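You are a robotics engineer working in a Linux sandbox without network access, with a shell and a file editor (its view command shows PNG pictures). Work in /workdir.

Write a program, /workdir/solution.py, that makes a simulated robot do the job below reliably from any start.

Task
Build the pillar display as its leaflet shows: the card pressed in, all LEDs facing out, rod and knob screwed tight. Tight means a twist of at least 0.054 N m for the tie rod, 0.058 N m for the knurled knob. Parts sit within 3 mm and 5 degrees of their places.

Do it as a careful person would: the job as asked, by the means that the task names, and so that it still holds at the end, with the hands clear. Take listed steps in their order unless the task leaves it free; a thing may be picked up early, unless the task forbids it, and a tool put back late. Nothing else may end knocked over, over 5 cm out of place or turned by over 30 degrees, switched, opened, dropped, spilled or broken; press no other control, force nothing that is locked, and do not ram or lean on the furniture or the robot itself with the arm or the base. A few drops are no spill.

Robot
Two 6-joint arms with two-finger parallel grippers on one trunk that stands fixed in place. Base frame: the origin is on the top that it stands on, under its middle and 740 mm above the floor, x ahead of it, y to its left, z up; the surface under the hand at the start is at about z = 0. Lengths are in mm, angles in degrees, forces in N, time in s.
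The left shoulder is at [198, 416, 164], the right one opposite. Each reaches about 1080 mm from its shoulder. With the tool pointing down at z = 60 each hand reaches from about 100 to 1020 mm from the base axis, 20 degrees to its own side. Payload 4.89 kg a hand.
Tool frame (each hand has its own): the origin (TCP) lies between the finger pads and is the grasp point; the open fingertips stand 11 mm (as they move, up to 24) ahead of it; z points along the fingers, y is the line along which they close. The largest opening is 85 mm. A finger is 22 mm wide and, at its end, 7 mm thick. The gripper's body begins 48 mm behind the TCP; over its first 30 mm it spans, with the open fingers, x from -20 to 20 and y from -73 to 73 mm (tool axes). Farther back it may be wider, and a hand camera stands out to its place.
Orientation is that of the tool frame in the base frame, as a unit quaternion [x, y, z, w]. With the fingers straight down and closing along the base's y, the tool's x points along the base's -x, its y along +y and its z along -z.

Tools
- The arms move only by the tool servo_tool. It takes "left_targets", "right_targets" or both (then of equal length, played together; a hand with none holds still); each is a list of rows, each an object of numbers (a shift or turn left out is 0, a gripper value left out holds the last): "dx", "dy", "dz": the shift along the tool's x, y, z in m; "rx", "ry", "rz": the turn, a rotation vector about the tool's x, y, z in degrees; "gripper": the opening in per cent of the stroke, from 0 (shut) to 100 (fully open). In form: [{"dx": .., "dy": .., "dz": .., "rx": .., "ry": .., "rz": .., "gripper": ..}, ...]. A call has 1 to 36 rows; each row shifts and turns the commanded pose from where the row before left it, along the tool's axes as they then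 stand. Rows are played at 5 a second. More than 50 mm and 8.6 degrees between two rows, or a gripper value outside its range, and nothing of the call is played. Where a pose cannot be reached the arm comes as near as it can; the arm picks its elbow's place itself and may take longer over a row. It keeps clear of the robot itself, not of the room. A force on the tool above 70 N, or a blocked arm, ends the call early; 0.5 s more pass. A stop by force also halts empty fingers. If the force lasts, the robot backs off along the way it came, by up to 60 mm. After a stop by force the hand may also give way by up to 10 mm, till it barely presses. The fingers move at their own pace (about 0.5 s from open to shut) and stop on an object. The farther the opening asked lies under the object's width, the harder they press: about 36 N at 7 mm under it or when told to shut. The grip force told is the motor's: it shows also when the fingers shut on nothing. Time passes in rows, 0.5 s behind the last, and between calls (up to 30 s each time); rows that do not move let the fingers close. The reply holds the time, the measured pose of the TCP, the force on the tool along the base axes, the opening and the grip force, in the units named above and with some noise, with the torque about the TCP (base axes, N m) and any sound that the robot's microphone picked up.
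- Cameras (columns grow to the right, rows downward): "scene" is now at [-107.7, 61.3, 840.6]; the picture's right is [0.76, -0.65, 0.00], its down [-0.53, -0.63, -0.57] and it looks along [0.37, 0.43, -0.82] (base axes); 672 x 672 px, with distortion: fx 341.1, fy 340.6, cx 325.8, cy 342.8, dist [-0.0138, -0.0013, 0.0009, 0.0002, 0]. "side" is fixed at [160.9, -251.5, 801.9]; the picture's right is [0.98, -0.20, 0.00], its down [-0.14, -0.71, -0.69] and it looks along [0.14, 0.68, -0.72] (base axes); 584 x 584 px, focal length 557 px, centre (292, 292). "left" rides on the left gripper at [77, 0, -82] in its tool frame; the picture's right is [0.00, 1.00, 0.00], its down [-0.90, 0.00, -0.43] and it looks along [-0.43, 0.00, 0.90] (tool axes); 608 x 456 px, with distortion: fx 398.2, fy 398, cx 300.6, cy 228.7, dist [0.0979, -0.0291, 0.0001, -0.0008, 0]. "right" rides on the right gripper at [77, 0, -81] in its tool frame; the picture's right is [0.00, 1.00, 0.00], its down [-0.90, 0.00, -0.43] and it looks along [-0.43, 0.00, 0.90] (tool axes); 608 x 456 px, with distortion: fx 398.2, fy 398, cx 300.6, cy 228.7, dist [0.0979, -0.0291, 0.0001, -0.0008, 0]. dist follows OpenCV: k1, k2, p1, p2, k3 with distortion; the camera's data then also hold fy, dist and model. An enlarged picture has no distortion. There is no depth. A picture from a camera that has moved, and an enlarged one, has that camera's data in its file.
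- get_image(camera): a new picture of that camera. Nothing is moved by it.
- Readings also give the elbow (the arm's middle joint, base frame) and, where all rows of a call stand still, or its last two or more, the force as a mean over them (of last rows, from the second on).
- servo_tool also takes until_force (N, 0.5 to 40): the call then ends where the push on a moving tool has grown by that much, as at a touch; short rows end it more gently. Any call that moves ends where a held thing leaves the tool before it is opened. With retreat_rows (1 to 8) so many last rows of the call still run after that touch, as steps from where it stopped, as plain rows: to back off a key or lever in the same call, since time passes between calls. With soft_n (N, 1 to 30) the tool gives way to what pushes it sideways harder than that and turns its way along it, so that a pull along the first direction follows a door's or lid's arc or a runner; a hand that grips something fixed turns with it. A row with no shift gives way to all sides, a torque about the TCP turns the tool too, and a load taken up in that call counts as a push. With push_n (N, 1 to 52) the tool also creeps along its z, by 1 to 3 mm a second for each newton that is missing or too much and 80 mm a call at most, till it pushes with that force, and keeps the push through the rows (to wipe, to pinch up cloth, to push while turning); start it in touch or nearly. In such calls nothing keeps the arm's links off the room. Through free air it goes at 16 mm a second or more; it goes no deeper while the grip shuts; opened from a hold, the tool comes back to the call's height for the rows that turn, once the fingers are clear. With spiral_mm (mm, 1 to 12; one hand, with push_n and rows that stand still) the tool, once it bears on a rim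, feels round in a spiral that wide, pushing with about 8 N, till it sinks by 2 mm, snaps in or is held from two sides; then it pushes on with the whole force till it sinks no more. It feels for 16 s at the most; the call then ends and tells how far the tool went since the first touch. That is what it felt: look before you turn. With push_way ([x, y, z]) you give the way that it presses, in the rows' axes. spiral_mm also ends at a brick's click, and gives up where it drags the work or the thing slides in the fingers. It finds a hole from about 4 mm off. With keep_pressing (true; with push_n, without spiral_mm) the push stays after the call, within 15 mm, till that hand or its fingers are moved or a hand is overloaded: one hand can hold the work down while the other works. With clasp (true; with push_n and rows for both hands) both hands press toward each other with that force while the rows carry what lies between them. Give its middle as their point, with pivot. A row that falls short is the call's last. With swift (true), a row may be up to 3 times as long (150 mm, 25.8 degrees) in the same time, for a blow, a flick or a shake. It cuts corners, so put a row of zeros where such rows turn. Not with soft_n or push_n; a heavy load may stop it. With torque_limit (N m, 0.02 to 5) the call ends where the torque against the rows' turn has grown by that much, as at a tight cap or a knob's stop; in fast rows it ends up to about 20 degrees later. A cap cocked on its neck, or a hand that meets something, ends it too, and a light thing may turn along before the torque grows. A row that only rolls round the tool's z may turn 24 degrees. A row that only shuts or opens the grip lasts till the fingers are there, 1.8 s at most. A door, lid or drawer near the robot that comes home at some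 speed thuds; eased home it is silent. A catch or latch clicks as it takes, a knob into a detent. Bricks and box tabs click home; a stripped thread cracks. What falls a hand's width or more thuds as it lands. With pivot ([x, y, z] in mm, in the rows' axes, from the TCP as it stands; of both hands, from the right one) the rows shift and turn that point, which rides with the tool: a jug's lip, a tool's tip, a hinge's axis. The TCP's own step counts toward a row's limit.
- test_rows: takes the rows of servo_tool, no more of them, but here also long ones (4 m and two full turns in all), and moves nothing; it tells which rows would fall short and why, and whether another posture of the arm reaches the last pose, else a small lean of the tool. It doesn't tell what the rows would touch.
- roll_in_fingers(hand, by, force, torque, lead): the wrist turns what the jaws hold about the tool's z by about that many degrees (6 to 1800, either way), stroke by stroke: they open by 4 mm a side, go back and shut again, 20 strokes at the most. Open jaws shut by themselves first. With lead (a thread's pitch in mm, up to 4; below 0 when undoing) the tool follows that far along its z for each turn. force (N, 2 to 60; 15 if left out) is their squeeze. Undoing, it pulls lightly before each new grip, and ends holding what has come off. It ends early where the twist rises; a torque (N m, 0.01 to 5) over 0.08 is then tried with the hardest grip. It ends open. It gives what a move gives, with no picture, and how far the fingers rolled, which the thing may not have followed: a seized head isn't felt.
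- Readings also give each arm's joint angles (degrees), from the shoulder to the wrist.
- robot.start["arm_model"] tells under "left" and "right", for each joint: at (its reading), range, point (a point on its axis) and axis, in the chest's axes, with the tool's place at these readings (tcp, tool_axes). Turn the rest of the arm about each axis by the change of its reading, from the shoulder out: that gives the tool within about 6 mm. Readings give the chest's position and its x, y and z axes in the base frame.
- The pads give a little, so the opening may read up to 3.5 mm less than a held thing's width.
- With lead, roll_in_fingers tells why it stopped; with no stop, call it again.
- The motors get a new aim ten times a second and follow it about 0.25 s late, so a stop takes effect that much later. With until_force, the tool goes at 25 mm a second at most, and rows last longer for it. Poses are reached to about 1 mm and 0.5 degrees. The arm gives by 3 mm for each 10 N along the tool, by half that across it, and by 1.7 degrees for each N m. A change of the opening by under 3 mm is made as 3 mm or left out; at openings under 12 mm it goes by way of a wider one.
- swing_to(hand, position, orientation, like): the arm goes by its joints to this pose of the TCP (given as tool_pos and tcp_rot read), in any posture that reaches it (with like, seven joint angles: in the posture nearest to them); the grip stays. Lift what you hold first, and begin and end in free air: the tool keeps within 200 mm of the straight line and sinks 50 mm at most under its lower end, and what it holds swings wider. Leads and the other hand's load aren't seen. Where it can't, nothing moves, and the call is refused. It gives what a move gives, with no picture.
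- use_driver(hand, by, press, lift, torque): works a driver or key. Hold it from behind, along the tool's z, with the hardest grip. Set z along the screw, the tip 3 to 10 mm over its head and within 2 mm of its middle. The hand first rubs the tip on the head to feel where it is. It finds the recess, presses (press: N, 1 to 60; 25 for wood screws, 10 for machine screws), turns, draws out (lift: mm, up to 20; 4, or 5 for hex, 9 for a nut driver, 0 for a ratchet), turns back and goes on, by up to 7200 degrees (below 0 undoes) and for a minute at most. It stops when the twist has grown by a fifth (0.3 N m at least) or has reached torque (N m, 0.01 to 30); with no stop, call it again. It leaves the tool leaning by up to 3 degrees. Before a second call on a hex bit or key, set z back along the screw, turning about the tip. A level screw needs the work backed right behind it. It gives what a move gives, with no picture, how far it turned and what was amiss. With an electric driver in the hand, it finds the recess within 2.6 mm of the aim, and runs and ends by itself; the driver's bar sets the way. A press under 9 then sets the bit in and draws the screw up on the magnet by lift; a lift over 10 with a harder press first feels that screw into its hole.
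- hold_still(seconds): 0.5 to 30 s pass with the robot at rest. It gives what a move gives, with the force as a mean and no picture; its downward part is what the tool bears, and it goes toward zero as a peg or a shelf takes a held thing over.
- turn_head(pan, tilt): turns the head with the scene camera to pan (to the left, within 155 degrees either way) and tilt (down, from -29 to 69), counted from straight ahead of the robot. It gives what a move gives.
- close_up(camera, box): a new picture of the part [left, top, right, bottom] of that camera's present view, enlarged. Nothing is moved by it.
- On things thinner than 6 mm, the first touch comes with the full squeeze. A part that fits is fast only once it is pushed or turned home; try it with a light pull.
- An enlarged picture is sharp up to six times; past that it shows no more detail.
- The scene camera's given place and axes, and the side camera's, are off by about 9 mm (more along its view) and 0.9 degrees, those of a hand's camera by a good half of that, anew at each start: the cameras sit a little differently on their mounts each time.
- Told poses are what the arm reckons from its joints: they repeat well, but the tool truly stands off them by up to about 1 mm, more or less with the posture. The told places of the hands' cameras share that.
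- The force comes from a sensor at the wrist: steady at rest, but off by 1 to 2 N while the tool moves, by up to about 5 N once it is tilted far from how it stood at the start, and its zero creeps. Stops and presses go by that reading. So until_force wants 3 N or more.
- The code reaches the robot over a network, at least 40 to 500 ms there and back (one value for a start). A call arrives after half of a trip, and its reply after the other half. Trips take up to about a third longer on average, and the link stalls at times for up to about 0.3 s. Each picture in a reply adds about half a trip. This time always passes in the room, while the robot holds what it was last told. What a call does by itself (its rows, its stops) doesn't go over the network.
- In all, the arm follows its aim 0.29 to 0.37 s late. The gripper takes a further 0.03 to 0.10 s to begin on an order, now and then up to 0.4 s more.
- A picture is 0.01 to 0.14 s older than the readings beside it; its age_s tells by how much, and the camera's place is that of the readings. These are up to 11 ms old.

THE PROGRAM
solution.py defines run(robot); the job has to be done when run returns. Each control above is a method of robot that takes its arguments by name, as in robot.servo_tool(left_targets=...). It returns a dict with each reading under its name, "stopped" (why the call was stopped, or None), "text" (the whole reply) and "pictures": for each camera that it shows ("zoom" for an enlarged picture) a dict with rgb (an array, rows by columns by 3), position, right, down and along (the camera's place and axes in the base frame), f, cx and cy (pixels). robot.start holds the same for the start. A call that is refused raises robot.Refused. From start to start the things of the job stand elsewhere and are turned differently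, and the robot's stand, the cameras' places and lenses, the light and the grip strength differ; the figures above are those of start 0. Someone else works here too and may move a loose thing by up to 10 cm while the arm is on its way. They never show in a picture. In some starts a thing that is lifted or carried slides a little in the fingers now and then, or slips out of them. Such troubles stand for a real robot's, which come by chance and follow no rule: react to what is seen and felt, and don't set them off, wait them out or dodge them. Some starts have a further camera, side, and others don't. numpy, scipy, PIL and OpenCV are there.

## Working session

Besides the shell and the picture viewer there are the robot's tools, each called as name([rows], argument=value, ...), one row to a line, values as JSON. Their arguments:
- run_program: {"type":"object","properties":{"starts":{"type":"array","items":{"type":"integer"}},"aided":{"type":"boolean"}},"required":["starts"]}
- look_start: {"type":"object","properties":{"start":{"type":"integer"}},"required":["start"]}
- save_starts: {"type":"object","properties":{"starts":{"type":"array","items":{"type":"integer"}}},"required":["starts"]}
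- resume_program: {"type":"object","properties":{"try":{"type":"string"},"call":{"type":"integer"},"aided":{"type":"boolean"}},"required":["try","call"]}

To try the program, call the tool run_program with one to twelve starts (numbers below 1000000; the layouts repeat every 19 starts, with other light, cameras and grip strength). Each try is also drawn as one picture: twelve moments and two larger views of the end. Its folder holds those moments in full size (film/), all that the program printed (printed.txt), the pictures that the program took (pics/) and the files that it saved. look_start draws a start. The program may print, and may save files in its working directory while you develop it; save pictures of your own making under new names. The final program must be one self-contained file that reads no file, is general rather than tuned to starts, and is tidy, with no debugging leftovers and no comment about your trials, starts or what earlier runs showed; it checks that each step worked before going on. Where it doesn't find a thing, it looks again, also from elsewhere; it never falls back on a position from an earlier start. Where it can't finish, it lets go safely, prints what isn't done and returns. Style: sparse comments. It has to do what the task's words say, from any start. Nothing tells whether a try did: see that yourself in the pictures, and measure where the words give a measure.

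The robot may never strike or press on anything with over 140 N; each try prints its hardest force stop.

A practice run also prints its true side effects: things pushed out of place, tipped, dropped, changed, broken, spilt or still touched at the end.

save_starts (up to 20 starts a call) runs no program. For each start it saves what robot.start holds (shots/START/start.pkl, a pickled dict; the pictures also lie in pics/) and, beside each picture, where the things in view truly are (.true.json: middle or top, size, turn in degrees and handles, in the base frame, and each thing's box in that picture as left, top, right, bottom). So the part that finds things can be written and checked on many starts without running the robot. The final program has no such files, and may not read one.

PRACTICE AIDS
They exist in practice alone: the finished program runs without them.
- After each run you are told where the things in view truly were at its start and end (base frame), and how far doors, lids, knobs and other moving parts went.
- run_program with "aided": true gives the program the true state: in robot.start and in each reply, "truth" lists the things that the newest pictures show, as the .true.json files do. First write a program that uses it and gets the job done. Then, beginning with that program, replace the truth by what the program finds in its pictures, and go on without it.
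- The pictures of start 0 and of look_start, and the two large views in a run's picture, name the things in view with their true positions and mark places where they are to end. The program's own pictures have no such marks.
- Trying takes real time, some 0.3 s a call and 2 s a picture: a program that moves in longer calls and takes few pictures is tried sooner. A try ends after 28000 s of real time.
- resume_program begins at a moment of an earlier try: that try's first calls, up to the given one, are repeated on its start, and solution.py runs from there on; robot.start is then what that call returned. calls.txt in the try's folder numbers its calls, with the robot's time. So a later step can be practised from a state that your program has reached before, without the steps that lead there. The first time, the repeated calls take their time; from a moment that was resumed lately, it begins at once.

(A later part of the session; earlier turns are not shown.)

```bash
cd /workdir && cat src/g_sight.py
```

```text
# ---------------------------------------------------------------- looking

class Moved(Trouble):
    """A thing was found in a new place, so the plan has to be made anew."""


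class Missing(Trouble):
    """A part is not where it was thought to be."""


def aimed(point, yaw, tilt, side, distance):
    """The tool pose at which the hand's camera has the point in its picture, clear of the fingers."""
    seen = MOUNT[:3, 3] + distance * turn(y=-19)[:3, 2]
    return flat(*point[:2], yaw, point[2]) @ DOWN @ turn(x=side) @ turn(y=tilt) @ shift(*-seen)


def extent(things):
    return np.concatenate([t.corners() for t in things])


class Sight:
    """Finds the things and keeps their places up to date."""

    def __init__(self, rig, planner):
        self.rig, self.world, self.planner = rig, rig.world, planner
        self.kit = {kind: Thing(kind, np.eye(4)) for kind in TOPS}
        self.stock = stock(self.kit['holder'], self.kit['rack'])
        self.views, self.ends, self.unchecked, self.refuted = [], None, set(), []
        self.sought = {thing: (0.0, None) for thing in self.kit.values()}

    def family(self, thing):
        return [thing] + [t for t in self.stock + list(self.kit.values()) if t.parent is thing]

    def standing(self):
        return [t for t in self.kit.values() if t in self.world.things and t.parent is None and not t.astray]

    def firm(self, thing):
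        """A thing and those parts on it that have no play to speak of."""
        return [t for t in self.family(thing) if t is thing or (thing.kind == 'base' and t.kind != 'module')]

    def others(self, *things):
        return [t for t in self.world.things if t not in things and not isinstance(t.parent, Arm)]

    def match(self, view, things, frame, but=()):
        return Match(view, things, frame, self.others(*things, *but))

    def trust(self, thing, T):
        """Less than 1 for a place at which the thing was looked for in vain."""
        return 0.85 ** sum(t is thing and gap(T, at)[0] < 15 for t, at in self.refuted)

    def spot(self, view, thing, centre=None):
        """The likeliest place of a thing in a view, as (score, pose); a score of 1 is a plain find."""
        far, left, right = self.ends
        centre, reach = (view.T[:2, 3], 520) if centre is None else (centre, 260)
        region = ((max(centre[0] - reach, 0), min(centre[0] + reach, far)), (centre[1] - reach, centre[1] + reach))
        others = [t for t in self.world.things if t.parent is None and t is not thing]
        found = [(score * self.trust(thing, T), T) for score, T in detect(view, thing, self.family(thing)[1:], region)
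                 if all(box_distances(T[:3, 3], t.T, t.shape.boxes) > 5 for t in others)]
        return max(found, key=lambda f: f[0], default=(0.0, None))

    def admit(self, thing, T):
        thing.attach(None, T)
        self.unchecked.add(thing)
        self.sought.pop(thing, None)
        self.world.things += [t for t in self.family(thing) if t not in self.world.things]

    def scan(self, arm, centre=None):
        """Takes a picture and keeps the likeliest place so far of each thing that is sought."""
        self.views.append(self.rig.picture(arm))
        for thing, best in self.sought.items():
            if best[0] < 1.1:
                self.sought[thing] = max(best, self.spot(self.views[-1], thing, centre), key=lambda f: f[0])

    def survey(self):
        """Looks round from high up; the shoulders stay as they are until it is known what stands near them."""
        self.views = [self.rig.head_picture(pan, 62) for pan in (45, -45)]
        self.ends = table_ends(self.views)
        for pitch, lean in ((-25, 0), (-15, 27), (-15, -27), (5, 0)):
            for arm in self.world.arms:
                heading = arm.config(arm.T)[0]
                poses = arm.pose(np.array([(heading, reach, 720, math.radians(pitch), math.radians(lean), 0)
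                                           for reach in range(300, 541, 40)]))
                for T in sorted(poses, key=lambda T: abs(T[0, 3] - 380)):
                    with suppress(Trouble):
                        self.rig.travel(arm, T, parking=False)
                        self.scan(arm)
                        break
            self.ends = table_ends(self.views)
            self.world.fixed = walls(self.ends)
        note('survey', len(self.views), np.round(self.ends), *[f'{t.kind} {s:.2f}' for t, (s, T) in self.sought.items()])  # DBG
        for thing, (score, T) in list(self.sought.items()):
            if score > 0.85:
                self.admit(thing, T)
        self.world.fixed.append((np.eye(4), box(500, 3000, 0, 270, 950)[None]))
        while self.sought:
            self.locate(next(iter(self.sought)))
        self.fence()

    def fence(self):
        things = self.standing()
        y = self.kit['base'].T[1, 3]
        leaflet = find_leaflet(self.views, things, ((200, self.ends[0]), (y - 550, y + 550)))
        note('leaflet', None if leaflet is None else np.round([*apply(leaflet, (97, 0, 0))[:2], yaw_of(leaflet) - 90]))  # DBG
        self.world.fence(shift(extent(things)[:, 0].max() + 20, y) if leaflet is None else leaflet, self.ends)

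    def around(self, point, distances, near=None):
        """Poses that look at a point, each with a cost; those turned like near are liked best."""
        poses = []
        for yaw, tilt, side, distance in itertools.product(range(0, 360, 30), (-8, 8, 24), (0, 20, -20), distances):
            T = aimed(point, yaw, tilt, side, distance)
            cost = abs(tilt - 8) / 12 + abs(side) / 8 + (distance - distances[0]) / 50
            poses.append((cost + (0 if near is None else gap(near, T)[1] / 25), T))
        return poses

    def vantage(self, arms, things, poses):
        """Takes one of the arms to one of the poses from which the things show well; returns that arm."""
        choices = []
        for arm in arms:
            costs = self.planner.rate(arm, [[T] for _, T in poses], arm.opening, load=self.rig.load(arm))
            costs += [cost + 4 * (not arm.calibrated) for cost, _ in poses]
            for k in np.argsort(costs)[:10]:
                if costs[k] < np.inf:
                    count = len(self.match(self.rig.view(arm, poses[k][1]), things, np.eye(4)).points) if things else 1
                    choices.append((costs[k] - 7 * math.log(count + 1), arm, poses[k][1]))
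        for _, arm, T in sorted(choices, key=lambda c: c[0]):
            with suppress(NoWay):
                self.rig.travel(arm, T)
                return arm
        raise NoWay('no place to look from')

    def locate(self, thing, arms=None):
        """Searches the table for a thing, beginning where it was last seen and ending close by the shoulders."""
        known, arms = thing in self.world.things, arms or self.world.arms
        last = np.mean([t.T[:2, 3] for t in ([thing] if known else self.world.things or arms)], 0)
        spots = [(last + (d, d), arms, last) for d in (0, 70, -70) if known]
        for xs, ys, teams in (((200, 480), range(-600, 901, 250), [arms]),
                              ((130, 340), range(-725, 901, 250), [[arm] for arm in arms])):
            spots += [(p, team, None) for p in sorted(itertools.product(xs, ys), key=lambda p: norm(p - last))
                      for team in teams]
        self.sought.setdefault(thing, (0.0, None))
        for k, (spot, team, centre) in enumerate(spots):
            score, T = self.sought[thing]
            if score > max(0.75, 1.05 - 0.05 * k):
                return self.admit(thing, T)
            with suppress(NoWay):
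                self.scan(self.vantage(team, [], self.around([*spot, 0], (470, 540))), centre)
                note('locate', thing.kind, np.round(spot), f'{self.sought[thing][0]:.2f}', view=self.views[-1])  # DBG
        del self.sought[thing]
        raise (Missing if thing.kind in SEATS else Trouble)(f'the {thing.kind} was not found')

    def fit(self, view, thing, reach=12.0, loose=0.0):
        turning = thing.kind != 'knob'
        match = self.match(view, self.firm(thing), level(thing.T)).search((reach, reach, 0, 0, 0, 4 * turning))
        return match.refine((6, 6, 0.7 * turning + 6 * loose, loose, loose, 4 * turning))

    def look(self, arms, thing, near=None, poses=()):
        """Measures where a thing stands on the table."""
        family, before = self.firm(thing), thing.T
        middle = extent(family).mean(0)
        distance = 170 + 0.8 * np.ptp(extent(family), axis=0).max()
        arm = self.vantage(arms, family, list(poses) + [
            (cost + 6, T) for cost, T in self.around(middle, (distance, distance + 70), near)])
        match = self.fit(self.rig.picture(arm, extent(family), 22), thing)
        note('look', thing.kind, match=match)  # DBG
        good = match.support() > 0.45
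        if good and thing in self.unchecked:
            support, thing.local = orient(match.view, thing, self.family(thing)[1:], level(match.T), 2.0)
            match, good = self.fit(match.view, thing, 3.0), support > 0.33
        if not good:
            self.refuted.append((thing, before))
            self.locate(thing, arms)
            raise Moved(f'the {thing.kind} has to be looked at again')
        thing.local = match.T
        self.unchecked.discard(thing)
        if gap(before, thing.T)[0] > 15 or gap(before, thing.T)[1] > 15:
            raise Moved(f'the {thing.kind} stands otherwise than it was thought to')

    def calibrate(self, arm):
        """Finds how the hand's camera sits on its mount, from views of one thing from several sides."""
        if arm.calibrated:
            return
        self.rig.grip(arm, 85)
        plans = []
        for thing in (t for t in self.standing() if t.kind != 'knob'):
            middle = apply(thing.T, (0, 0, 30))
            heading = math.degrees(arm.config(shift(*middle) @ DOWN)[0])
            wishes = [[aimed(middle, heading + roll + more, tilt + lean, side, distance + back)
                       for back in (0, 50, 110) for more in (0, 25, -25) for lean in (0, -18, 14) for side in (0, 18, -18)]
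                      for roll, tilt, distance in ((-110, 5, 250), (-55, 20, 420), (0, 0, 240), (55, 20, 420), (110, 5, 250))]
            costs = [self.planner.rate(arm, np.array(w)[:, None], 85) + np.arange(len(w)) / 12 for w in wishes]
            poses = [w[c.argmin()] for w, c in zip(wishes, costs) if c.min() < np.inf]
            plans.append((sum(min(c.min(), 25) for c in costs) + 12 * (thing.kind != 'base'), thing, poses))
        _, thing, poses = min(plans, key=lambda p: p[0])
        matches = []
        for T in poses:
            with suppress(NoWay):
                self.rig.travel(arm, T)
                matches.append(self.fit(self.rig.picture(arm, thing.corners(), 35), thing, 16, 1.0))
                note('cal', thing.kind, match=matches[-1])  # DBG
        matches = [m for m in matches if m.support() > 0.55]
        if len(matches) >= 3:
            def residuals(v):
                arm.eye = twist(v[:6])
                errors = [m.errors(m.pixels(np.r_[v[6:9], 0, 0, v[9]]))[m.fits] / m.scale / math.sqrt(m.fits.sum())
                          for m in matches]
                return np.concatenate([e / 0.1 for e in errors] + [v / (5, 5, 7, 0.6, 0.6, 0.6, 30, 30, 0.3, 10)])
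            result = least_squares(residuals, np.zeros(10))
            misfit = 0.1 * norm(residuals(result.x)[:-10]) / math.sqrt(len(matches))
            note('eye', arm.name, len(matches), result.x, f'{misfit:.2f}')  # DBG
            if misfit < 0.7:
                thing.local, arm.calibrated = level(thing.T) @ flat(*result.x[[6, 7, 9]]), True
                return
            arm.eye = np.eye(4)
        self.locate(thing)
        raise Trouble(f'the {arm.name} camera could not be set up')

    def pinpoint(self, arm, part):
        """Measures a part by itself, from close above."""
        leaning, turning, found = part.kind == 'rod', not part.shape.rounds, []
        view, before = self.rig.picture(arm, part.corners(), 90 if leaning else 25), part.T
        if part.views:
            score, T = settle(part.views + [view], part, before, self.others(part), False)
            near = self.match(view, [Thing(part.kind, T)], T, [part]).refine((1, 1, 1, 0, 0, 0))
            note('pin2', part.kind, f'{score:.2f}', untwist(inv(before) @ T), truth(part), match=near)  # DBG
            if near.support() < 0.25 or gap(before, T)[0] > 8:
                raise Missing(f'the {part.kind} is not where it was seen')
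            return part.attach(part.parent, near.change @ T)
        for angle in (0, 180) if part.kind == 'module' else (0,):
            part.attach(part.parent, before @ turn(z=angle))
            for reach in ((0, 0, 0, 10, 10, 0), (0, 0, 0, 2, 2, 0)) if leaning else ((3, 3, 0, 0, 0, 0),):
                match = self.match(view, [part], part.T @ shift(z=24 if part.parent else 0)).search(reach)
                match.refine((0.6, 0.6, 0.5, 3, 3, 0) if leaning else (2, 2, 0.4, 0.5, 0.3, 2 * turning))
                part.attach(part.parent, match.change @ part.T)
            facing = 2 * greenness(view, [part]) if part.kind == 'module' else 0
            found.append((match.support() + facing, match.support(), part.T))
            note('pin', part.kind, f'{facing:.2f}', untwist(inv(before) @ part.T), truth(part), match=match)  # DBG
        _, support, T = max(found, key=lambda f: f[0])
        part.attach(part.parent, T)
        if support < (0.55 if leaning else 0.4) or part.kind in ('card', 'rod') and tint(view, part) == 0:
            part.attach(part.parent, before)
            raise Missing(f'the {part.kind} is not where it was seen')
        if gap(before, T)[1] > 4.5:
            raise Moved(f'the {part.kind} stands otherwise than it was thought to')

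    def in_hand(self, arm):
        """Measures how the held part has slid and swung in the fingers; if it has, against two backgrounds."""
        part, views = arm.held, []
        while True:
            views.append(self.rig.picture(arm, np.concatenate([part.corners(), part.corners() - SAG * UP]), 20))
            views[-1].screens.pop()
            T = swung(views[-1], part, arm) if part.kind == 'cap' else hanging(views, part, arm)
            higher = raised(arm.aim, 45)
            note('hand', part.kind, len(views), untwist(inv(part.T) @ T), truth(part, T), match=Match(views[-1], [part], part.T), extra=dict(opening=arm.opening, gripped=arm.gripped))  # DBG
            if len(views) == 2 or max(gap(T, part.T)) < 1.5 or self.world.room(arm, higher, arm.opening)[0] < 0:
                break
            self.rig.move(arm, higher, 15)
        arm.gripped, arm.slid = arm.opening, max(arm.slid + (part.T - T)[2, 3], 0)
        part.attach(arm, T)

    def seated(self, arm, part):
        """Whether a part that was just let go shows in its place."""
        match = self.match(self.rig.picture(arm, part.corners(), 25), [part], part.T @ shift(z=part.shape.height))
        match.search((2, 2, 0, 0, 0, 0)).refine((1.5, 1.5, 1, 0.5, 0.5, 1.0 * (not part.shape.rounds)))
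        note('seated', part.kind, truth(part), match=match)  # DBG
        return match.support() > 0.4 and abs(match.x[2]) < 2.5

    def has_moved(self, arm, thing):
        """Whether what the hand's camera sees of a thing plainly differs from where it should be."""
        match = self.match(self.rig.picture(arm), self.firm(thing), level(thing.T))
        match.search((4, 4, 0, 0, 0, 0)).refine((2, 2, 1, 0.3, 0.3, 1))
        note('there', thing.kind, match=match)  # DBG
        return len(match.points) > 60 and match.support() < 0.25

    def surround(self, point, distance, offsets, points=None):
        """Pictures of a point, with the camera as near as may be to these offsets from above it."""
        views, arm = [], None
        for offset in offsets:
            poses = [(cost + norm((T @ MOUNT)[:2, 3] - point[:2] - offset) / (distance / 25), T)
                     for cost, T in self.around(point, (distance, distance + 60), arm and arm.T)]
            with suppress(NoWay):
                arm = self.vantage([a for a in self.world.arms if a.calibrated], [], poses)
                views.append(self.rig.picture(arm, points))
        return views

    def follow(self, views):
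        """Takes in small shifts of the things on the table, such as a falling part causes."""
        for thing in self.standing():
            match = max((self.fit(view, thing) for view in views), key=lambda m: m.fits.sum() * m.support())
            if match.support() > 0.55 and max(gap(match.T, thing.T)) > 2:
                thing.local = match.T

    def search(self, part, places, likely):
        """Looks for a fallen part round each of the places in turn, first from afar and then from near."""
        sides = np.array([(1, 0), (-0.5, 0.87), (-0.5, -0.87), (0, 0)])
        for place in places:
            views = self.surround(np.r_[place, 20], 400, 170 * sides)
            if len(views) < 2:
                continue
            self.follow(views)
            found = candidates(views, part, self.others(), place, likely)
            note('far', part.kind, np.round(place), *[f'{s:.2f}' for s, _ in found[:3]], view=views[-1], more=views)  # DBG
            while found and found[0][0] > 0.22:
                middle = apply(found[0][1], part.shape.bounds.mean(0))
                same = [norm(apply(T, part.shape.bounds.mean(0)) - middle) < 30 for _, T in found]
                seeds = [T for (_, T), near in zip(found, same) if near][:6]
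                found = [f for f, near in zip(found, same) if not near and f[0] > 0.35]
                ghost = Thing(part.kind, seeds[0])
                self.world.things.append(ghost)
                try:
                    close = self.surround(middle, 260, 95 * sides[:3], lattice(*np.add.outer(middle, (-45, 45))).tolist()
                                          + ghost.corners().tolist())
                finally:
                    self.world.things.remove(ghost)
                close = close if len(close) > 2 else close + views
                score, T = candidates(close, part, self.others(), middle[:2], seeds)[0]
                note('near', part.kind, f'{score:.2f}', truth(part, T), view=close[0], more=close, pose=T)  # DBG
                if score * self.trust(part, T) > 0.33:
                    part.views = close
                    return T
        raise Trouble(f'the fallen {part.kind} was not found')

    def free_spots(self, part, length=0.0):
        """Bare places on the mat with room for a part, the nearest to the base first."""
        middle, radius = self.kit['base'].T[:2, 3], max(norm(part.shape.bounds[1, :2]) + 30, length + 15)
        plan, mat, _ = bare_mat(self.views, [(c - 400, c + 400) for c in middle], 10)
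        bare = cv2.erode((mat > 0.6).astype(np.uint8), np.ones((2 * round(radius / 10) + 1,) * 2), borderValue=0)
        points = plan.points[::2, ::2][bare[::2, ::2] > 0]
        balls = np.c_[points + radius * UP, np.full(len(points), radius)][:, None]
        points = points[self.world.ball_room(balls, [part]) > 0, :2]
        spots = []
        for point in sorted(points, key=lambda p: norm(p - middle) + 2 * self.planner.inset(shift(*p))):
            spots += [point] if all(norm(point - spot) > 50 for spot in spots) else []
        return spots[:16]
```

```bash
cd /workdir && cat src/h_job.py
```

```text
# ---------------------------------------------------------------- the job

TIGHT = 0.08  # N m
NAMES = {'card': 'card', 'rod': 'tie rod', 'post': 'corner post', 'module': 'LED module', 'cap': 'cap', 'knob': 'knob'}


class Slid(Trouble):
    """The held part has slid so far that it has to be taken anew."""


def hops(kind, holder):
    """Offsets to try in turn when a part does not go in."""
    if holder is None:
        return [(0, 0)]
    if holder.kind == 'rack':
        return [(0, 0), (3, 0), (-3, 0), (6, 0), (-6, 0), (0, 3), (0, -3)]
    if kind == 'module':
        return [(x, y) for y in (0, 2.5, -2.5) for x in (0, 1.6, -1.6, 3.2, -3.2)]
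    rings = [(r * math.cos(a), r * math.sin(a)) for r, n in ((1.8, 6), (3.6, 10))
             for a in np.arange(n) * 2 * math.pi / n]
    return [(0, 0)] + sorted(rings, key=lambda hop: math.hypot(hop[0], 1.2 * hop[1]))


def misfit(part, T):
    """How far a part's outermost points are from where they would be at pose T."""
    points = lattice(*part.shape.bounds.T) * ((0, 0, 1) if part.shape.rounds else 1)
    return norm(apply(part.T, points) - apply(T, points)).max()


class Job:
    def __init__(self, robot):
        self.rig = Rig(robot)
        self.world = self.rig.world
        self.planner = Planner(self.world)
        self.sight = Sight(self.rig, self.planner)
        self.base, self.rack = self.sight.kit['base'], self.sight.kit['rack']
        self.todo = list(ORDER)
        self.rack_moved, self.lost = np.zeros(2), None

    def clearance(self, part, grasp):
        """How far the hand draws back from a grasp to have its fingers well over the part."""
        return part.corners()[:, 2].max() - apply(part.T @ grasp.G, (0, 0, PAD))[2] + 40

    def seize(self, option):
        """Looks at a part and shuts the fingers on it."""
        part, arm, grasp = option.part, option.arm, option.grasp
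        height = self.clearance(part, grasp)
        self.sight.calibrate(arm)
        if not part.astray:
            self.rig.grip(arm, 85)
            self.sight.look([arm], part.parent or part, part.T @ grasp.G)
        self.rig.grip(arm, grasp.width + SPARE)
        self.rig.travel(arm, part.drawn(grasp.G, height))
        self.sight.pinpoint(arm, part)
        self.rig.move(arm, [part.drawn(grasp.G, h) for h in (height, height - 24)], 15)
        blocked = self.rig.feel(arm, part.T @ grasp.G)
        if not blocked:
            self.rig.grip(arm, 0)
        note('seize', part.kind, blocked, arm.opening, untwist(inv(arm.T) @ part.T @ grasp.G), self.rig.force(arm))  # DBG
        if blocked or abs(arm.opening - grasp.width) > 2.5:
            self.rig.grip(arm, grasp.width + SPARE)
            self.rig.move(arm, part.drawn(grasp.G, height), 15)
            raise Missing(f'the fingers missed the {part.kind}')

    def take(self, option):
        """Takes a part and lifts it; True if it had fallen into its seat and could be finished where it was."""
        part, arm, grasp = option.part, option.arm, option.grasp
        self.seize(option)
        if part.parent is self.rack and len(self.world.on(self.rack)) == 1 and norm(self.rack_moved) > 20:
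            self.slide(option, self.rack, -self.rack_moved)
        pad, depth = shift(z=PAD), stroke_of(part, part.parent) + part.sunk
        off = untwist(inv(arm.T @ pad) @ part.T @ grasp.G @ pad) * (1, 0, 1, 0, 1, 0)
        lifted = part.drawn(grasp.G, depth + HOVER)
        entered = option.parent is self.base and misfit(part, raised(option.target, self.height(option))) < 3
        if not part.astray:
            part.home = part.parent, part.local
        part.attach(arm, arm.T @ pad @ twist(off) @ inv(grasp.G @ pad))
        part.views, part.sunk = [], 0
        arm.held, arm.gripped, arm.slid = part, arm.opening, 0.0
        if entered and self.height(option) < option.stroke + 1.5 and self.holds(option):
            return True
        self.rig.move(arm, lifted, 10)
        return False

    def slide(self, option, thing, offset):
        """Drags a thing by what is in the fingers, easing its weight so that it does not jam."""
        arm, before = option.arm, option.arm.T
        start = raised(arm.aim, 3)
        self.rig.move(arm, start, pressing=True)
        self.rig.feel(arm, shift(*offset * (1 + 3 / norm(offset))) @ start, 35)
        self.rig.move(arm, shift(*(arm.T - before)[:2, 3]) @ before)
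        moved = (arm.T - before)[:2, 3]
        note('slide', thing.kind, offset, moved)  # DBG
        thing.local = shift(*moved) @ thing.local
        if thing is self.rack:
            self.rack_moved = self.rack_moved + moved

    def let_go(self, option):
        arm = option.arm
        self.rig.grip(arm, option.grasp.width + LOOSE)
        self.rig.move(arm, raised(arm.aim, self.clearance(option.part, option.grasp)), 15)

    def make_room(self):
        """Slides the rack and the base away from a shoulder where they stand too near it."""
        for _ in range(3):
            offsets = self.planner.make_room(self.base, self.rack, self.todo)
            note('room', *offsets)  # DBG
            if not np.any(offsets):
                return
            for thing, offset in zip((self.rack, self.base), offsets):
                option = self.planner.drag(thing, offset) if offset.any() else None
                if option:
                    self.seize(option)
                    self.slide(option, thing, offset)
                    self.let_go(option)
                    self.sight.look([option.arm], thing, option.arm.T)

    def prepare(self):
        main = min(self.world.arms, key=lambda arm: norm(arm.foot - self.base.T[:3, 3]))
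        self.sight.calibrate(main)
        for kind in ('rack', 'holder'):
            self.sight.look(self.world.arms, self.sight.kit[kind])
        self.sight.fence()
        self.make_room()

    def detour(self, part):
        """A first move for a part on the table that cannot go to the base as it is."""
        planner, spots = self.planner, self.sight.free_spots(part)
        if not part.astray:
            return planner.relay(part, spots, lambda: planner.to_base(part, self.base))
        return planner.rescue(part, self.base, spots) or part.kind != 'cap' and planner.relay(
            part, self.sight.free_spots(part, part.shape.height / 2), lambda: planner.rescue(part, self.base, spots[:4]),
            lying(part)) or None

    def choose(self, kind):
        option = self.planner.next_move(kind, self.base)
        loose = [t for t in self.world.things if t.kind == kind and t.parent is None]
        if option is None and loose:
            option = self.detour(loose[0])
        if option is None:
            self.make_room()
            raise Trouble(f'no arm can bring the {kind} to the base')
        note('choose', kind, option.arm.name, f'{option.cost:.1f}', option.parent and option.parent.kind, np.round(option.seat[:3, 3]), option.grasp.width, f'{math.degrees(math.acos(min(1, -option.grasp.G[2, 2]))):.0f}')  # DBG
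        return option

    def height(self, option):
        """How far the part is above its seat."""
        return option.part.T[2, 3] - option.target[2, 3]

    def check_grasp(self, option, limit):
        part, arm = option.part, option.arm
        self.sight.in_hand(arm)
        swing = gap(inv(part.local), option.grasp.G)[1] * (part.kind == 'cap')
        if option.parent is self.base and (arm.slid > limit or swing > 3.5):
            raise Slid(f'the {part.kind} has slid in the fingers')

    def aim(self, option):
        """Measures the seat and the held part from beside the seat, then goes over it."""
        part, arm = option.part, option.arm

        def over(height):
            return raised(option.target @ inv(part.local), option.stroke + HOVER + height)
        if option.parent is None:
            self.rig.travel(arm, over(0))
        else:
            y = over(0)[:3, 1]
            poses = [((abs(a) + abs(b) + h) / 30, shift(*(a * unit(np.cross(UP, y)) + b * y)) @ over(h))
                     for a in (0, -40) for b in (22, -22, 50, -50) for h in (5, 35)]
            self.sight.look([arm], option.parent, over(0), poses)
        self.check_grasp(option, 8 if part.kind == 'card' else math.inf)
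        self.rig.travel(arm, over(0))

    def insert(self, option):
        """Lowers the held part into its seat; if that fails, it is drawn straight out again unless it holds fast."""
        try:
            self.feel_in(option)
        except Trouble as trouble:
            out = raised(option.arm.aim, max(option.stroke - self.height(option), 0) + HOVER)
            if isinstance(trouble, Dropped) or not self.rig.feel(option.arm, out, 10):
                raise

    def feel_in(self, option):
        part, arm = option.part, option.arm
        height = option.stroke + 2
        for k, hop in enumerate(hops(part.kind, option.parent)):
            goal = option.target @ shift(*hop) @ inv(part.local)
            self.rig.feel(arm, raised(goal, height + 3))
            note('over', part.kind, np.round(hop, 1), untwist(inv(option.target @ shift(*hop)) @ part.T))  # DBG
            touched = self.rig.feel(arm, raised(goal, -8), 6, 3.5, 10)
            note('touch', part.kind, touched, untwist(inv(option.target) @ part.T), self.rig.force(arm), truth(part))  # DBG
            if not touched or k == 0 and option.parent and self.sight.has_moved(arm, option.parent):
                break
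            height = self.height(option)
            if self.holds(option):
                return
            self.rig.move(arm, raised(arm.aim, 3))
        raise Trouble(f'the {part.kind} does not go in')

    def holds(self, option):
        """Finishes what the first touch began, and tells whether the part may be let go."""
        kind, height = option.part.kind, self.height(option)
        if option.parent is self.base and kind == 'card':
            return self.press_card(option)
        if option.parent is self.base and kind in ('rod', 'knob'):
            return self.start_thread(option)
        if kind != 'cap' and 4 < height < min(option.stroke - 8, 30):
            self.rig.feel(option.arm, raised(option.arm.aim, -height - 8), 12, 3.5, 10)
            self.rig.move(option.arm, raised(option.arm.aim, 1.5))
            return True
        return height < (4 if option.parent else 12)

    def press_card(self, option):
        """Presses until the slot snaps; hard only once the card is down in the slot's mouth."""
        arm = option.arm
        if not self.snaps(option, 15):
            entered = option.part.T
            if self.height(option) > 4.3:
                return False
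            if not self.snaps(option, 24, by_ear=True):
                self.bear_on_shield(option, raised(entered, 0.7))
                if not (self.snaps(option, 32) or self.snaps(option, 40)):
                    return False
        self.rig.feel(arm, raised(arm.aim, -8), 10, 2)
        note('card', f'{self.height(option):.1f}', self.rig.force(arm))  # DBG
        return True

    def snaps(self, option, force, by_ear=False):
        """Presses the card; whether it is heard to snap or, unless by ear alone, is down and resists a pull."""
        arm = option.arm
        self.rig.move(arm, raised(arm.aim, -force * 0.3 - 7), 2, until_force=force)
        note('card', force, f'{self.height(option):.1f}', self.rig.reply.get('heard'), self.rig.force(arm))  # DBG
        return 'heard' in self.rig.reply or not by_ear and self.height(option) < 1.5 and self.resists(arm, arm.aim)

    def bear_on_shield(self, option, card):
        """Takes the card anew by its top, with the fingertips on the ledge of its shield, where they cannot slide."""
        arm = option.arm
        tips = apply(arm.T, lattice((-11, 11), (0,), (fingertip(2),)))
        tip = tips[tips[:, 2] < tips[:, 2].min() + 1].mean(0)
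        self.rig.grip(arm, option.grasp.width + LOOSE)
        with suppress(Trouble):
            self.rig.move(arm, shift(*apply(card, (0, 0, 52.7)) - tip) @ arm.T, 10)
        self.rig.grip(arm, 0)
        option.part.attach(arm, card)
        arm.gripped, arm.slid = arm.opening, SAG
        note('shield', arm.opening)  # DBG

    def resists(self, arm, T):
        """Whether the held part resists a light pull from the tool pose T."""
        self.rig.move(arm, T, pressing=True)
        rest = self.rig.force(arm)[2]
        self.rig.move(arm, raised(T, 2), pressing=True)
        note('pull', rest, rest - self.rig.force(arm)[2])  # DBG
        return rest - self.rig.force(arm)[2] > 1.5

    def start_thread(self, option):
        """Gives the part half a turn and tries with a light pull whether the thread has taken."""
        arm, axis, start = option.arm, option.target, raised(option.arm.aim, -1)
        spare = max(math.degrees(arm.config(start)[5]) + 169, 0)
        poses = [axis @ turn(z=-a) @ inv(axis) @ start for a in FIRST_TURN if a <= spare]
        self.rig.move(arm, poses, pressing=True)
        note('turned', f'{self.height(option):.1f}', self.rig.force(arm))  # DBG
        taken = self.resists(arm, raised(poses[-1], 1))
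        self.rig.move(arm, raised(poses[-1], 0.8) if taken else [raised(T, 3) for T in poses[::-1]])
        return taken

    def tighten(self, option):
        """Turns a part whose thread has taken until the twist stops it twice running."""
        arm, stops, turned = option.arm, 0, 0.0
        self.rig.grip(arm, option.grasp.width + LOOSE)
        centre = apply(option.target @ option.grasp.G, (0, 0, option.stroke * -0.6))
        centred = np.r_[arm.config(shift(*centre) @ DOWN)[:5], arm.config(arm.T)[5]]
        self.rig.move(arm, curve(arm, [arm.config(arm.aim), centred]))
        while stops < 2 and turned < 4000:
            reply = self.rig.read(self.rig.robot.roll_in_fingers(hand=arm.name, by=900, lead=1.0, torque=TIGHT))
            arm.aim, rolled = arm.T, abs(float(reply.get('fingers rolled', 900)))
            note('roll', reply['stopped'], rolled, arm.T[:3, 3], reply.get('heard'), arm.config(arm.T)[5])  # DBG
            stops = 0 if not reply['stopped'] else stops + 1 if rolled < 45 else 1
            turned += max(rolled, 45)
        return stops == 2

    def release(self, option):
        """Lets go of a part that is down in its place, and checks that it stays there."""
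        part, arm, fitted = option.part, option.arm, option.parent is self.base
        arm.held = None
        part.attach(option.parent, option.target)
        if fitted and part.kind in ('rod', 'knob'):
            good = self.tighten(option)
            self.let_go(option)
        else:
            self.let_go(option)
            good = fitted and part.kind == 'card' or self.sight.seated(arm, part)
        if not good or part.parent is None and part.kind not in TOPS:
            self.lose(part)
        elif fitted:
            self.todo.remove(part.kind)

    def refuge(self, option, at_home):
        """Where the held part can be stood for a new grasp: where it came from, or on the bare table."""
        part, arm, grasp = option.part, option.arm, option.grasp
        places = [(part.home[0], [part.home[1] @ turn(z=a) for a in TURNS[part.kind]])]
        rests = [([np.eye(4)], 0)] * (part.kind not in ('card', 'rod'))
        for poses, length in rests + [(lying(part), part.shape.height / 2)] * (not part.upright):
            spots = self.sight.free_spots(part, length)[:8]
            places += [(None, table_seats(spots, poses))] if spots else []
        options = (self.planner.seating(part, arm, grasp, *place) for place in (places if at_home else places[::-1]))
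        return next(filter(None, options), option)

    def deliver(self, option):
        """Places the held part; after a failure it tries afresh, and in the end stands the part somewhere safe."""
        part, arm, grasp = option.part, option.arm, option.grasp
        at_home = itertools.cycle((True, False, False))
        for attempt in range(8):
            try:
                if attempt == 0 and part.upright:
                    self.check_grasp(option, 7 if part.shape.height < 100 else 14)
                self.aim(option)
                self.insert(option)
                return option
            except Trouble as trouble:
                if isinstance(trouble, Dropped):
                    raise
                print(f'Trying again: {trouble}.')
                note('trouble', trouble)  # DBG
                onward = attempt < 3 and option.parent is self.base and not isinstance(trouble, Slid)
            onward = onward and self.planner.seating(part, arm, grasp, *self.planner.open_seats(part, self.base))
            option = onward or self.refuge(option, next(at_home))
        raise Trouble(f'the {part.kind} cannot be set down')

    def lose(self, part):
        """Strikes a part off what is known, so that it is looked for next."""
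        part.attach(None, part.T)
        self.world.things.remove(part)
        self.lost = part

    def recover(self):
        """Finds the lost part; it may be in a seat, in its holder or anywhere around."""
        part, (parent, local) = self.lost, self.lost.home or (None, self.lost.local)
        home, last = local if parent is None else parent.T @ local, part.T[:2, 3]
        seats = [self.base.T @ S for S in self.planner.open_seats(part, self.base)[1]]
        places = [last]
        for place in [home[:2, 3], self.base.T[:2, 3]] + [last + 230 * turn(z=a)[:2, 0] for a in range(0, 360, 60)]:
            places += [place] if norm(places - place).min() > 130 else []
        likely = [home, part.T, level(part.T)] + seats[::len(TURNS[part.kind])]
        part.local = self.sight.search(part, places, likely)
        if part.kind in ('post', 'module') and part.T[2, 2] < -0.3:
            part.local = part.T @ end_for_end(part)
        if part.shape.rounds:
            part.local = part.T @ turn(z=math.degrees(math.atan2(-part.T[2, 0], part.T[2, 1])))
        self.world.things.append(part)
        self.lost, part.home = None, (parent, local)
        seat = min((self.base.T @ S for S in self.planner.open_seats(part, self.base)[1]), key=lambda S: misfit(part, S))
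        if misfit(part, seat) < 4 and part.kind in ('post', 'module', 'cap'):
            part.attach(self.base, seat)
            part.views = []
            self.todo.remove(part.kind)
        elif parent and min(misfit(part, parent.T @ local @ turn(z=a)) for a in range(0, 360, 90)) < 7:
            part.attach(parent, part.T)
        elif part.kind in TOPS and misfit(part, level(part.T)) < 3:
            part.local, part.views = level(part.T), []
        elif part.upright:
            under = [t for t in self.sight.standing() if box_distances(part.T[:3, 3], t.T, t.shape.boxes) < 45]
            part.sunk = max([stroke_of(part, t) for t in under] + [0])
        note('found', part.kind, part.parent and part.parent.kind, part.astray, part.sunk, untwist(part.T), truth(part))  # DBG

    def step(self):
        if self.lost:
            return self.recover()
        option = self.choose(self.todo[0])
        part, arm = option.part, option.arm
        try:
            self.release(option if self.take(option) else self.deliver(option))
        except Dropped:
            note('dropped', part.kind, part.T[:3, 3])  # DBG
            arm.held = None
            self.lose(part)
            self.rig.grip(arm, option.grasp.width + LOOSE)
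            self.rig.move(arm, raised(arm.aim, max(OVERHEAD - arm.T[2, 3], 40)), 15)
            raise
        except Missing:
            self.sight.refuted.append((part, part.T))
            if part.parent:
                self.sight.look([arm], part.parent)
            self.lose(part)
            raise

    def loosen(self):
        """Opens fingers that were left shut."""
        for arm in self.world.arms:
            if arm.shut and arm.held is None:
                self.rig.grip(arm, arm.opening + LOOSE)

    def persist(self, action, attempts=6):
        for attempt in range(attempts):
            try:
                return action()
            except Trouble as trouble:
                if attempt == attempts - 1 or any(arm.held for arm in self.world.arms):
                    raise
                print(f'Trying again: {trouble}.')
                note('trouble', trouble)  # DBG
                self.loosen()

    def build(self):
        self.sight.survey()
        self.persist(self.prepare)
        for _ in range(5 * len(ORDER)):
            if not self.todo:
                return
            self.persist(self.step)
        raise Trouble('too many attempts have failed')

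    def withdraw(self):
        """Lowers what is still held until it is borne, lets go and raises the hands."""
        for arm in self.world.arms:
            with suppress(Trouble):
                if arm.held:
                    self.rig.feel(arm, raised(arm.aim, -arm.held.corners()[:, 2].min() - 8), 5)
            arm.held = None
            with suppress(Trouble):
                self.loosen()
                if arm.T[2, 3] < OVERHEAD + 70:
                    self.rig.move(arm, raised(arm.aim, OVERHEAD + 70 - arm.T[2, 3]), 15)


def run(robot):
    job = Job(robot)
    start_notes(job)  # DBG
    try:
        job.build()
        print('The pillar display is built.')
    except (Trouble, robot.Refused) as trouble:
        print(f'Stopped: {trouble}. Not done:', ', '.join(NAMES[kind] for kind in job.todo))
    job.withdraw()
```

```bash
cd /workdir && cat dev/notes.py dev/inject.py dev/card_only.py dev/build.py dev/ed.py dev/chk.py; ls dev; ls -d */ ; ls runs 2>/dev/null | tail -20
```

```text
import pickle,time,os
np.set_printoptions(precision=2,suppress=True,linewidth=200)
NOTES={'n':0,'job':None,'log':None}
def start_notes(job):
    NOTES['job']=job; NOTES['log']=open('log.txt','w'); NOTES['trace']=open('trace.txt','w'); NOTES['t0']=time.time(); os.makedirs('dbg',exist_ok=True)
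def note(*a,match=None,view=None,more=None,pose=None,extra=None):
    job=NOTES['job']; a=list(a)
    if job is None: return
    if match is not None or view is not None:
        NOTES['n']+=1; name=f"dbg/{NOTES['n']:03d}_{a[0]}_{a[1]}"; v=view or match.view
        im=np.clip(v.rgb*1.5,0,255).astype(np.uint8)
        if match is not None:
            for p,f in zip(match.pixels(match.x),match.fits): cv2.circle(im,tuple((p*16).astype(int)),16,(255,255,0) if f else (255,0,255),-1,cv2.LINE_AA,4)
            a+=[f'n={len(match.points)} s={match.support():.2f}',match.x]
        a+=[f"#{NOTES['n']}"]
        if pose is not None:
            g=Thing(a[1],pose)
            for p,q in v.project(apply(pose,edges_of(g,v.T[:3,3]))): cv2.line(im,tuple((p*16).astype(int)),tuple((q*16).astype(int)),(255,255,0),1,cv2.LINE_AA,4)
        cv2.imwrite(name+'.jpg',im[...,::-1],[cv2.IMWRITE_JPEG_QUALITY,88])
        th=job.world.things
        pickle.dump(dict(rgb=v.rgb.astype(np.uint8),f=v.f,centre=v.centre,told=v.told,eye=None if v.arm is None else v.arm.eye,screens=v.screens,balls=v.balls,ends=job.sight.ends,
            things=[(t.kind,t.T,th.index(t.parent) if t.parent in th else ('arm' if t.parent else None)) for t in th],
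            chosen=[] if match is None else [th.index(t) for t in match.things if t in th],frame=None if match is None else match.frame,truth=NOTES.get('truth'),extra=extra or NOTES.get('extra'),pose=pose,more=[dict(rgb=w.rgb.astype(np.uint8),f=w.f,centre=w.centre,T=w.T,screens=w.screens,balls=w.balls) for w in more or []]),open(name+'.pkl','wb'))
    print(f"{job.rig.reply['time_s']:.0f}",*a,file=NOTES['log'],flush=True)
def trace(rig,arm,rows,options):
    if NOTES['job'] is None: return
    r=rig.reply
    print(r['time_s'],arm.name[0],len(rows),options,arm.T[:3,3],arm.opening,r[arm.name+'_wrist_force'],(r['stopped'] or '')[:110],r.get('heard',''),{k:v for k,v in r.items() if k not in rig.robot.start and k not in ('heard','stopped','truth') and 'mean' not in k} or '',file=NOTES['trace'],flush=True)
def errs(arm,goal,n):
    if NOTES['job'] is None: return
    f=lambda A,B:np.r_[A[:3,3]-B[:3,3],Rotation.from_matrix(A[:3,:3]@B[:3,:3].T).as_rotvec(degrees=True)].round(3).tolist()
    print(repr((arm.name,n,f(goal,arm.aim),f(arm.T,goal),arm.config(arm.T).round(3).tolist())),file=open('errs.txt','a'))

TRUE={'card':'player card','rod':'tie rod','post':'corner post','module':'narrow led module','cap':'pillar cap','knob':'knurled knob','base':'pillar base','holder':'post holder','rack':'module holder'}
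class Spy:
    def __init__(self,robot): self.r=robot
    def __getattr__(self,k):
        f=getattr(self.r,k)
        if k!='close_up': return f
        def g(**a):
            r=f(**a); NOTES['truth']=r.get('truth'); return r
        return g
def truth(part,T=None):
    if T is not None: part=Thing(part.kind,T)
    t=NOTES.get('truth')
    if not t: return ''
    if isinstance(t,dict): t=t.get('things',[])
    mid=apply(part.T,part.shape.bounds.mean(0))
    c=[(np.array(x['centre'])-mid,x) for x in t if x['name']==TRUE[part.kind]]
    if not c: return 'TRUE none'
    d,x=min(c,key=lambda e:norm(e[0]))
    return f"TRUE {np.round(d@part.T[:3,:3],1)} tilt {x.get('tilt')}"
import copy,traceback
PLAN=dict(drop=0.2,slide=0.0,kinds=dict(card=2.5,rod=2.5,cap=2,knob=4),mover=0.15)
def run(robot):
    job=Job(robot); start_notes(job); rig=job.rig
    rng=np.random.default_rng(int(abs(robot.start['right_tool_pos'][1])*10+robot.start['pictures']['scene']['rgb'].sum()%1000))
    S=dict(mode=None,done=set(),stage='')
    take,move,aim,insert=job.take,rig.move,job.aim,job.insert
    def drop(arm):
        S['mode']=None; note('INJECT drop',arm.held.kind,np.round(arm.T[:3,3]))
        rig.servo(arm,[{'gripper':min((arm.opening+4)/0.852,100)},{},{},{},{},{}]); rig.servo(arm,[{'gripper':0}])
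        raise Dropped('injected')
    def take2(o):
        part,arm,kind=o.part,o.arm,o.part.kind; S['stage']='take'; S['mode']=None
        fresh=id(part) not in S['done']; u=rng.random(); w0=(PLAN['kinds'] or {}).get(kind,1)
        if fresh and u<PLAN['slide'] and kind not in('cap','knob'):
            G=o.grasp; s=rng.uniform(0.15,1)*{'card':15,'rod':42,'post':27,'module':24}[kind]
            aside=apply(G.G,(0,0,PAD))[0]; w=rng.uniform(-1,1)*s/12
            fake=copy.copy(G); fake.G=shift(z=s)@G.G@shift(z=PAD)@turn(y=w)@shift(z=-PAD)
            if kind=='module':
                P=apply(shift(z=s)@G.G,(0,0,PAD)); w=-math.copysign(rng.uniform(0.1,0.4)*s,aside); fake.G=shift(*P)@turn(y=-w)@shift(*-P)@shift(z=s)@G.G
            if kind=='rod' and s>26: fake.width=6
            o.grasp=fake
            try: r=take(o)
            finally: o.grasp=G
            S['done'].add(id(part)); part.local=part.local@fake.G@inv(G.G); note('INJECT slide',kind,f'{s:.0f} {w:.1f}'); return r
        r=take(o); S['done'].add(id(part))
        if fresh and rng.random()<PLAN['drop']*w0: S['mode']=rng.choice(['travel'])
        if S['mode']=='lift' : move(arm,shift(*rng.uniform(-4,4,2),rng.uniform(-15,5))@arm.aim); drop(arm)
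        return r
    def move2(arm,poses,*a,**k):
        P=np.array(poses).reshape(-1,4,4)
        if S['mode']=='travel' and arm.held and len(P)>4 and norm(P[-1,:2,3]-arm.T[:2,3])>60:
            move(arm,P[:rng.integers(len(P)//4+1,len(P)*3//4+1)],*a,**k); drop(arm)
        return move(arm,poses,*a,**k)
    def insert2(o):
        if S['mode']: drop(o.arm)
        return insert(o)
    look=job.sight.look
    def look2(arms,thing,*a,**k):
        if thing not in job.sight.unchecked and (thing.kind,) not in S['done'] and rng.random()<PLAN['mover']:
            S['done'].add((thing.kind,)); d=rng.uniform(25,100)*turn(z=rng.uniform(0,360))[:2,0]; w=rng.uniform(-25,25)
            thing.local=shift(*d)@thing.local@turn(z=w); note('INJECT mover',thing.kind,d.round(),round(w))
        return look(arms,thing,*a,**k)
    job.sight.look=look2
    job.take,rig.move,job.insert=take2,move2,insert2
    try: job.build(); print('built')
    except Trouble as t: print('Stopped',t,job.todo); note('STOP',t)
    except Exception: print(traceback.format_exc()[-900:]); note('CRASH')
    job.withdraw()
def run(robot):
    job=Job(robot); start_notes(job); job.todo=['card']; snaps=job.snaps
    def s2(o,force,by_ear=False):
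        if force==15: snaps(o,8,True); return False
        if force==24: return False
        return snaps(o,force,by_ear)
    job.snaps=s2
    try: job.build(); print('built')
    except Trouble as t: print('Stopped',t,job.todo)
    job.withdraw()
import sys,glob
s=''.join(open(p).read() for p in sorted(glob.glob('/workdir/src/*.py')))
if sys.argv[1:]==['final']: s=''.join(l for l in s.splitlines(True) if not l.rstrip().endswith('# DBG'))
else:
    s+='\n\n'+open('/workdir/dev/notes.py').read()
    for t in sys.argv[1:]: s+='\n\n'+open(t).read()
open('/workdir/solution.py','w').write(s)
compile(s,'solution.py','exec'); print(len(s.splitlines()),'lines')
def sub(p,a,b):
    p={'e':'e_'}.get(p,p)
    p='/workdir/src/'+[f for f in __import__('os').listdir('/workdir/src') if f.startswith(p)][0]
    s=open(p).read(); assert s.count(a)==1,(p,s.count(a),a); open(p,'w').write(s.replace(a,b))
def cut(p,a,b,new):
    p={'e':'e_'}.get(p,p)
    p='/workdir/src/'+[f for f in __import__('os').listdir('/workdir/src') if f.startswith(p)][0]
    s=open(p).read(); assert s.count(a)==1,(p,s.count(a),a); i=s.index(a); j=len(s) if b is None else s.index(b,i+1); open(p,'w').write(s[:i]+new+s[j:])
import sys,glob,re
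for d in sorted(glob.glob(f'/workdir/runs/{sys.argv[1]}*')):
    print('==',d.split('/')[-1])
    L=open(d+'/log.txt').read().splitlines(); prev=''
    for l in L:
        w=l.split(); k=w[1]; nums=lambda s:[float(x) for x in re.findall(r'-?\d+\.?\d*',s)]
        B=re.findall(r'\[([^\]]*)\]',l); s=re.search(r' s=([\d.]+)',l); s=float(s.group(1)) if s else 1
        T=re.search(r'TRUE \[([^\]]*)\] tilt (\d+)',l); bad=T and (max(map(abs,nums(T.group(1))))>3.0 or int(T.group(2))>3)
        show= k in('trouble','dropped','room','far','near','found','slide','INJECT','STOP','CRASH','pin2') and not (k=='room' and '[0. 0.] [0. 0.]' in l) \
          or k=='survey' and min(nums(l)[-5:])<0.86 or k=='eye' and float(w[-1])>0.3 or k=='look' and s<0.55 or k in('seated','pin') and (s<0.42 or bad) and not (k=='pin' and '-0.' in w[3]) \
          or k=='hand' and (w[3]=='2' or bad) or k=='over' and '[0 0]' not in l and '[0 0]' in prev or k=='card' and w[2] in ('25','38') or k=='leaflet' and 'None' in l \
          or k=='choose' and w[5]!='base' or k=='pull' and float(w[-1])<3 or k=='there' and s<0.35 or k=='seize' and w[3]=='True'
        if k=='over': prev=l
        if k=='trouble' and 'injected' in l or k=='dropped' and 'INJECT' in last: show=False
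        last=l
        if show:
            l=re.sub(r' n=\d+ s=[\d.]+ \[[^\]]*\]','',l) if k in('hand',) else re.sub(r'(s=[\d.]+) \[[^\]]*\]',r'\1',l)
            l=re.sub(r'(\d\.\d)\d+',r'\1',l) if k in('hand','found','pin','pin2','over','seize') else l
            print(re.sub(r'\[ ','[',re.sub(r' +',' ',l))[:130])
    print('rolls',[int(float(re.search(r'([\d.]+) \[',l).group(1))) for l in L if ' roll ' in l],'locates',sum(' locate ' in l for l in L),'hops',sum(' over ' in l and '[0 0]' not in l for l in L),'end',L[-1][:40])
base0.py
base1.py
build.py
card_only.py
chk.py
dead.py
det2.py
det3.py
det_data.py
det_test.py
drops.py
ed.py
hand2.py
hand3.py
hand4.py
hand5.py
hand_test.py
he4.npy
inject.py
layouts.py
lib.py
m1.py
m2.py
m3.py
m4.py
meas.py
mont.py
moved.py
notes.py
path.py
plan_test.py
probe.py
resc.py
resc2.py
resc3.py
self.py
show.py
slips.py
stray_data.py
stray_test.py
t.py
tail_survey.py
why.py
dev/
pics/
runs/
shots/
src/
start0/
035_start48
036_start49
036_start54
036_start55
036_start56
037_start49
037_start54
037_start55
037_start56
038_start58
038_start64
038_start68
038_start70
038_start71
038_start73
038_start74
038_start75
039_start64
039_start73
039_start75
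```

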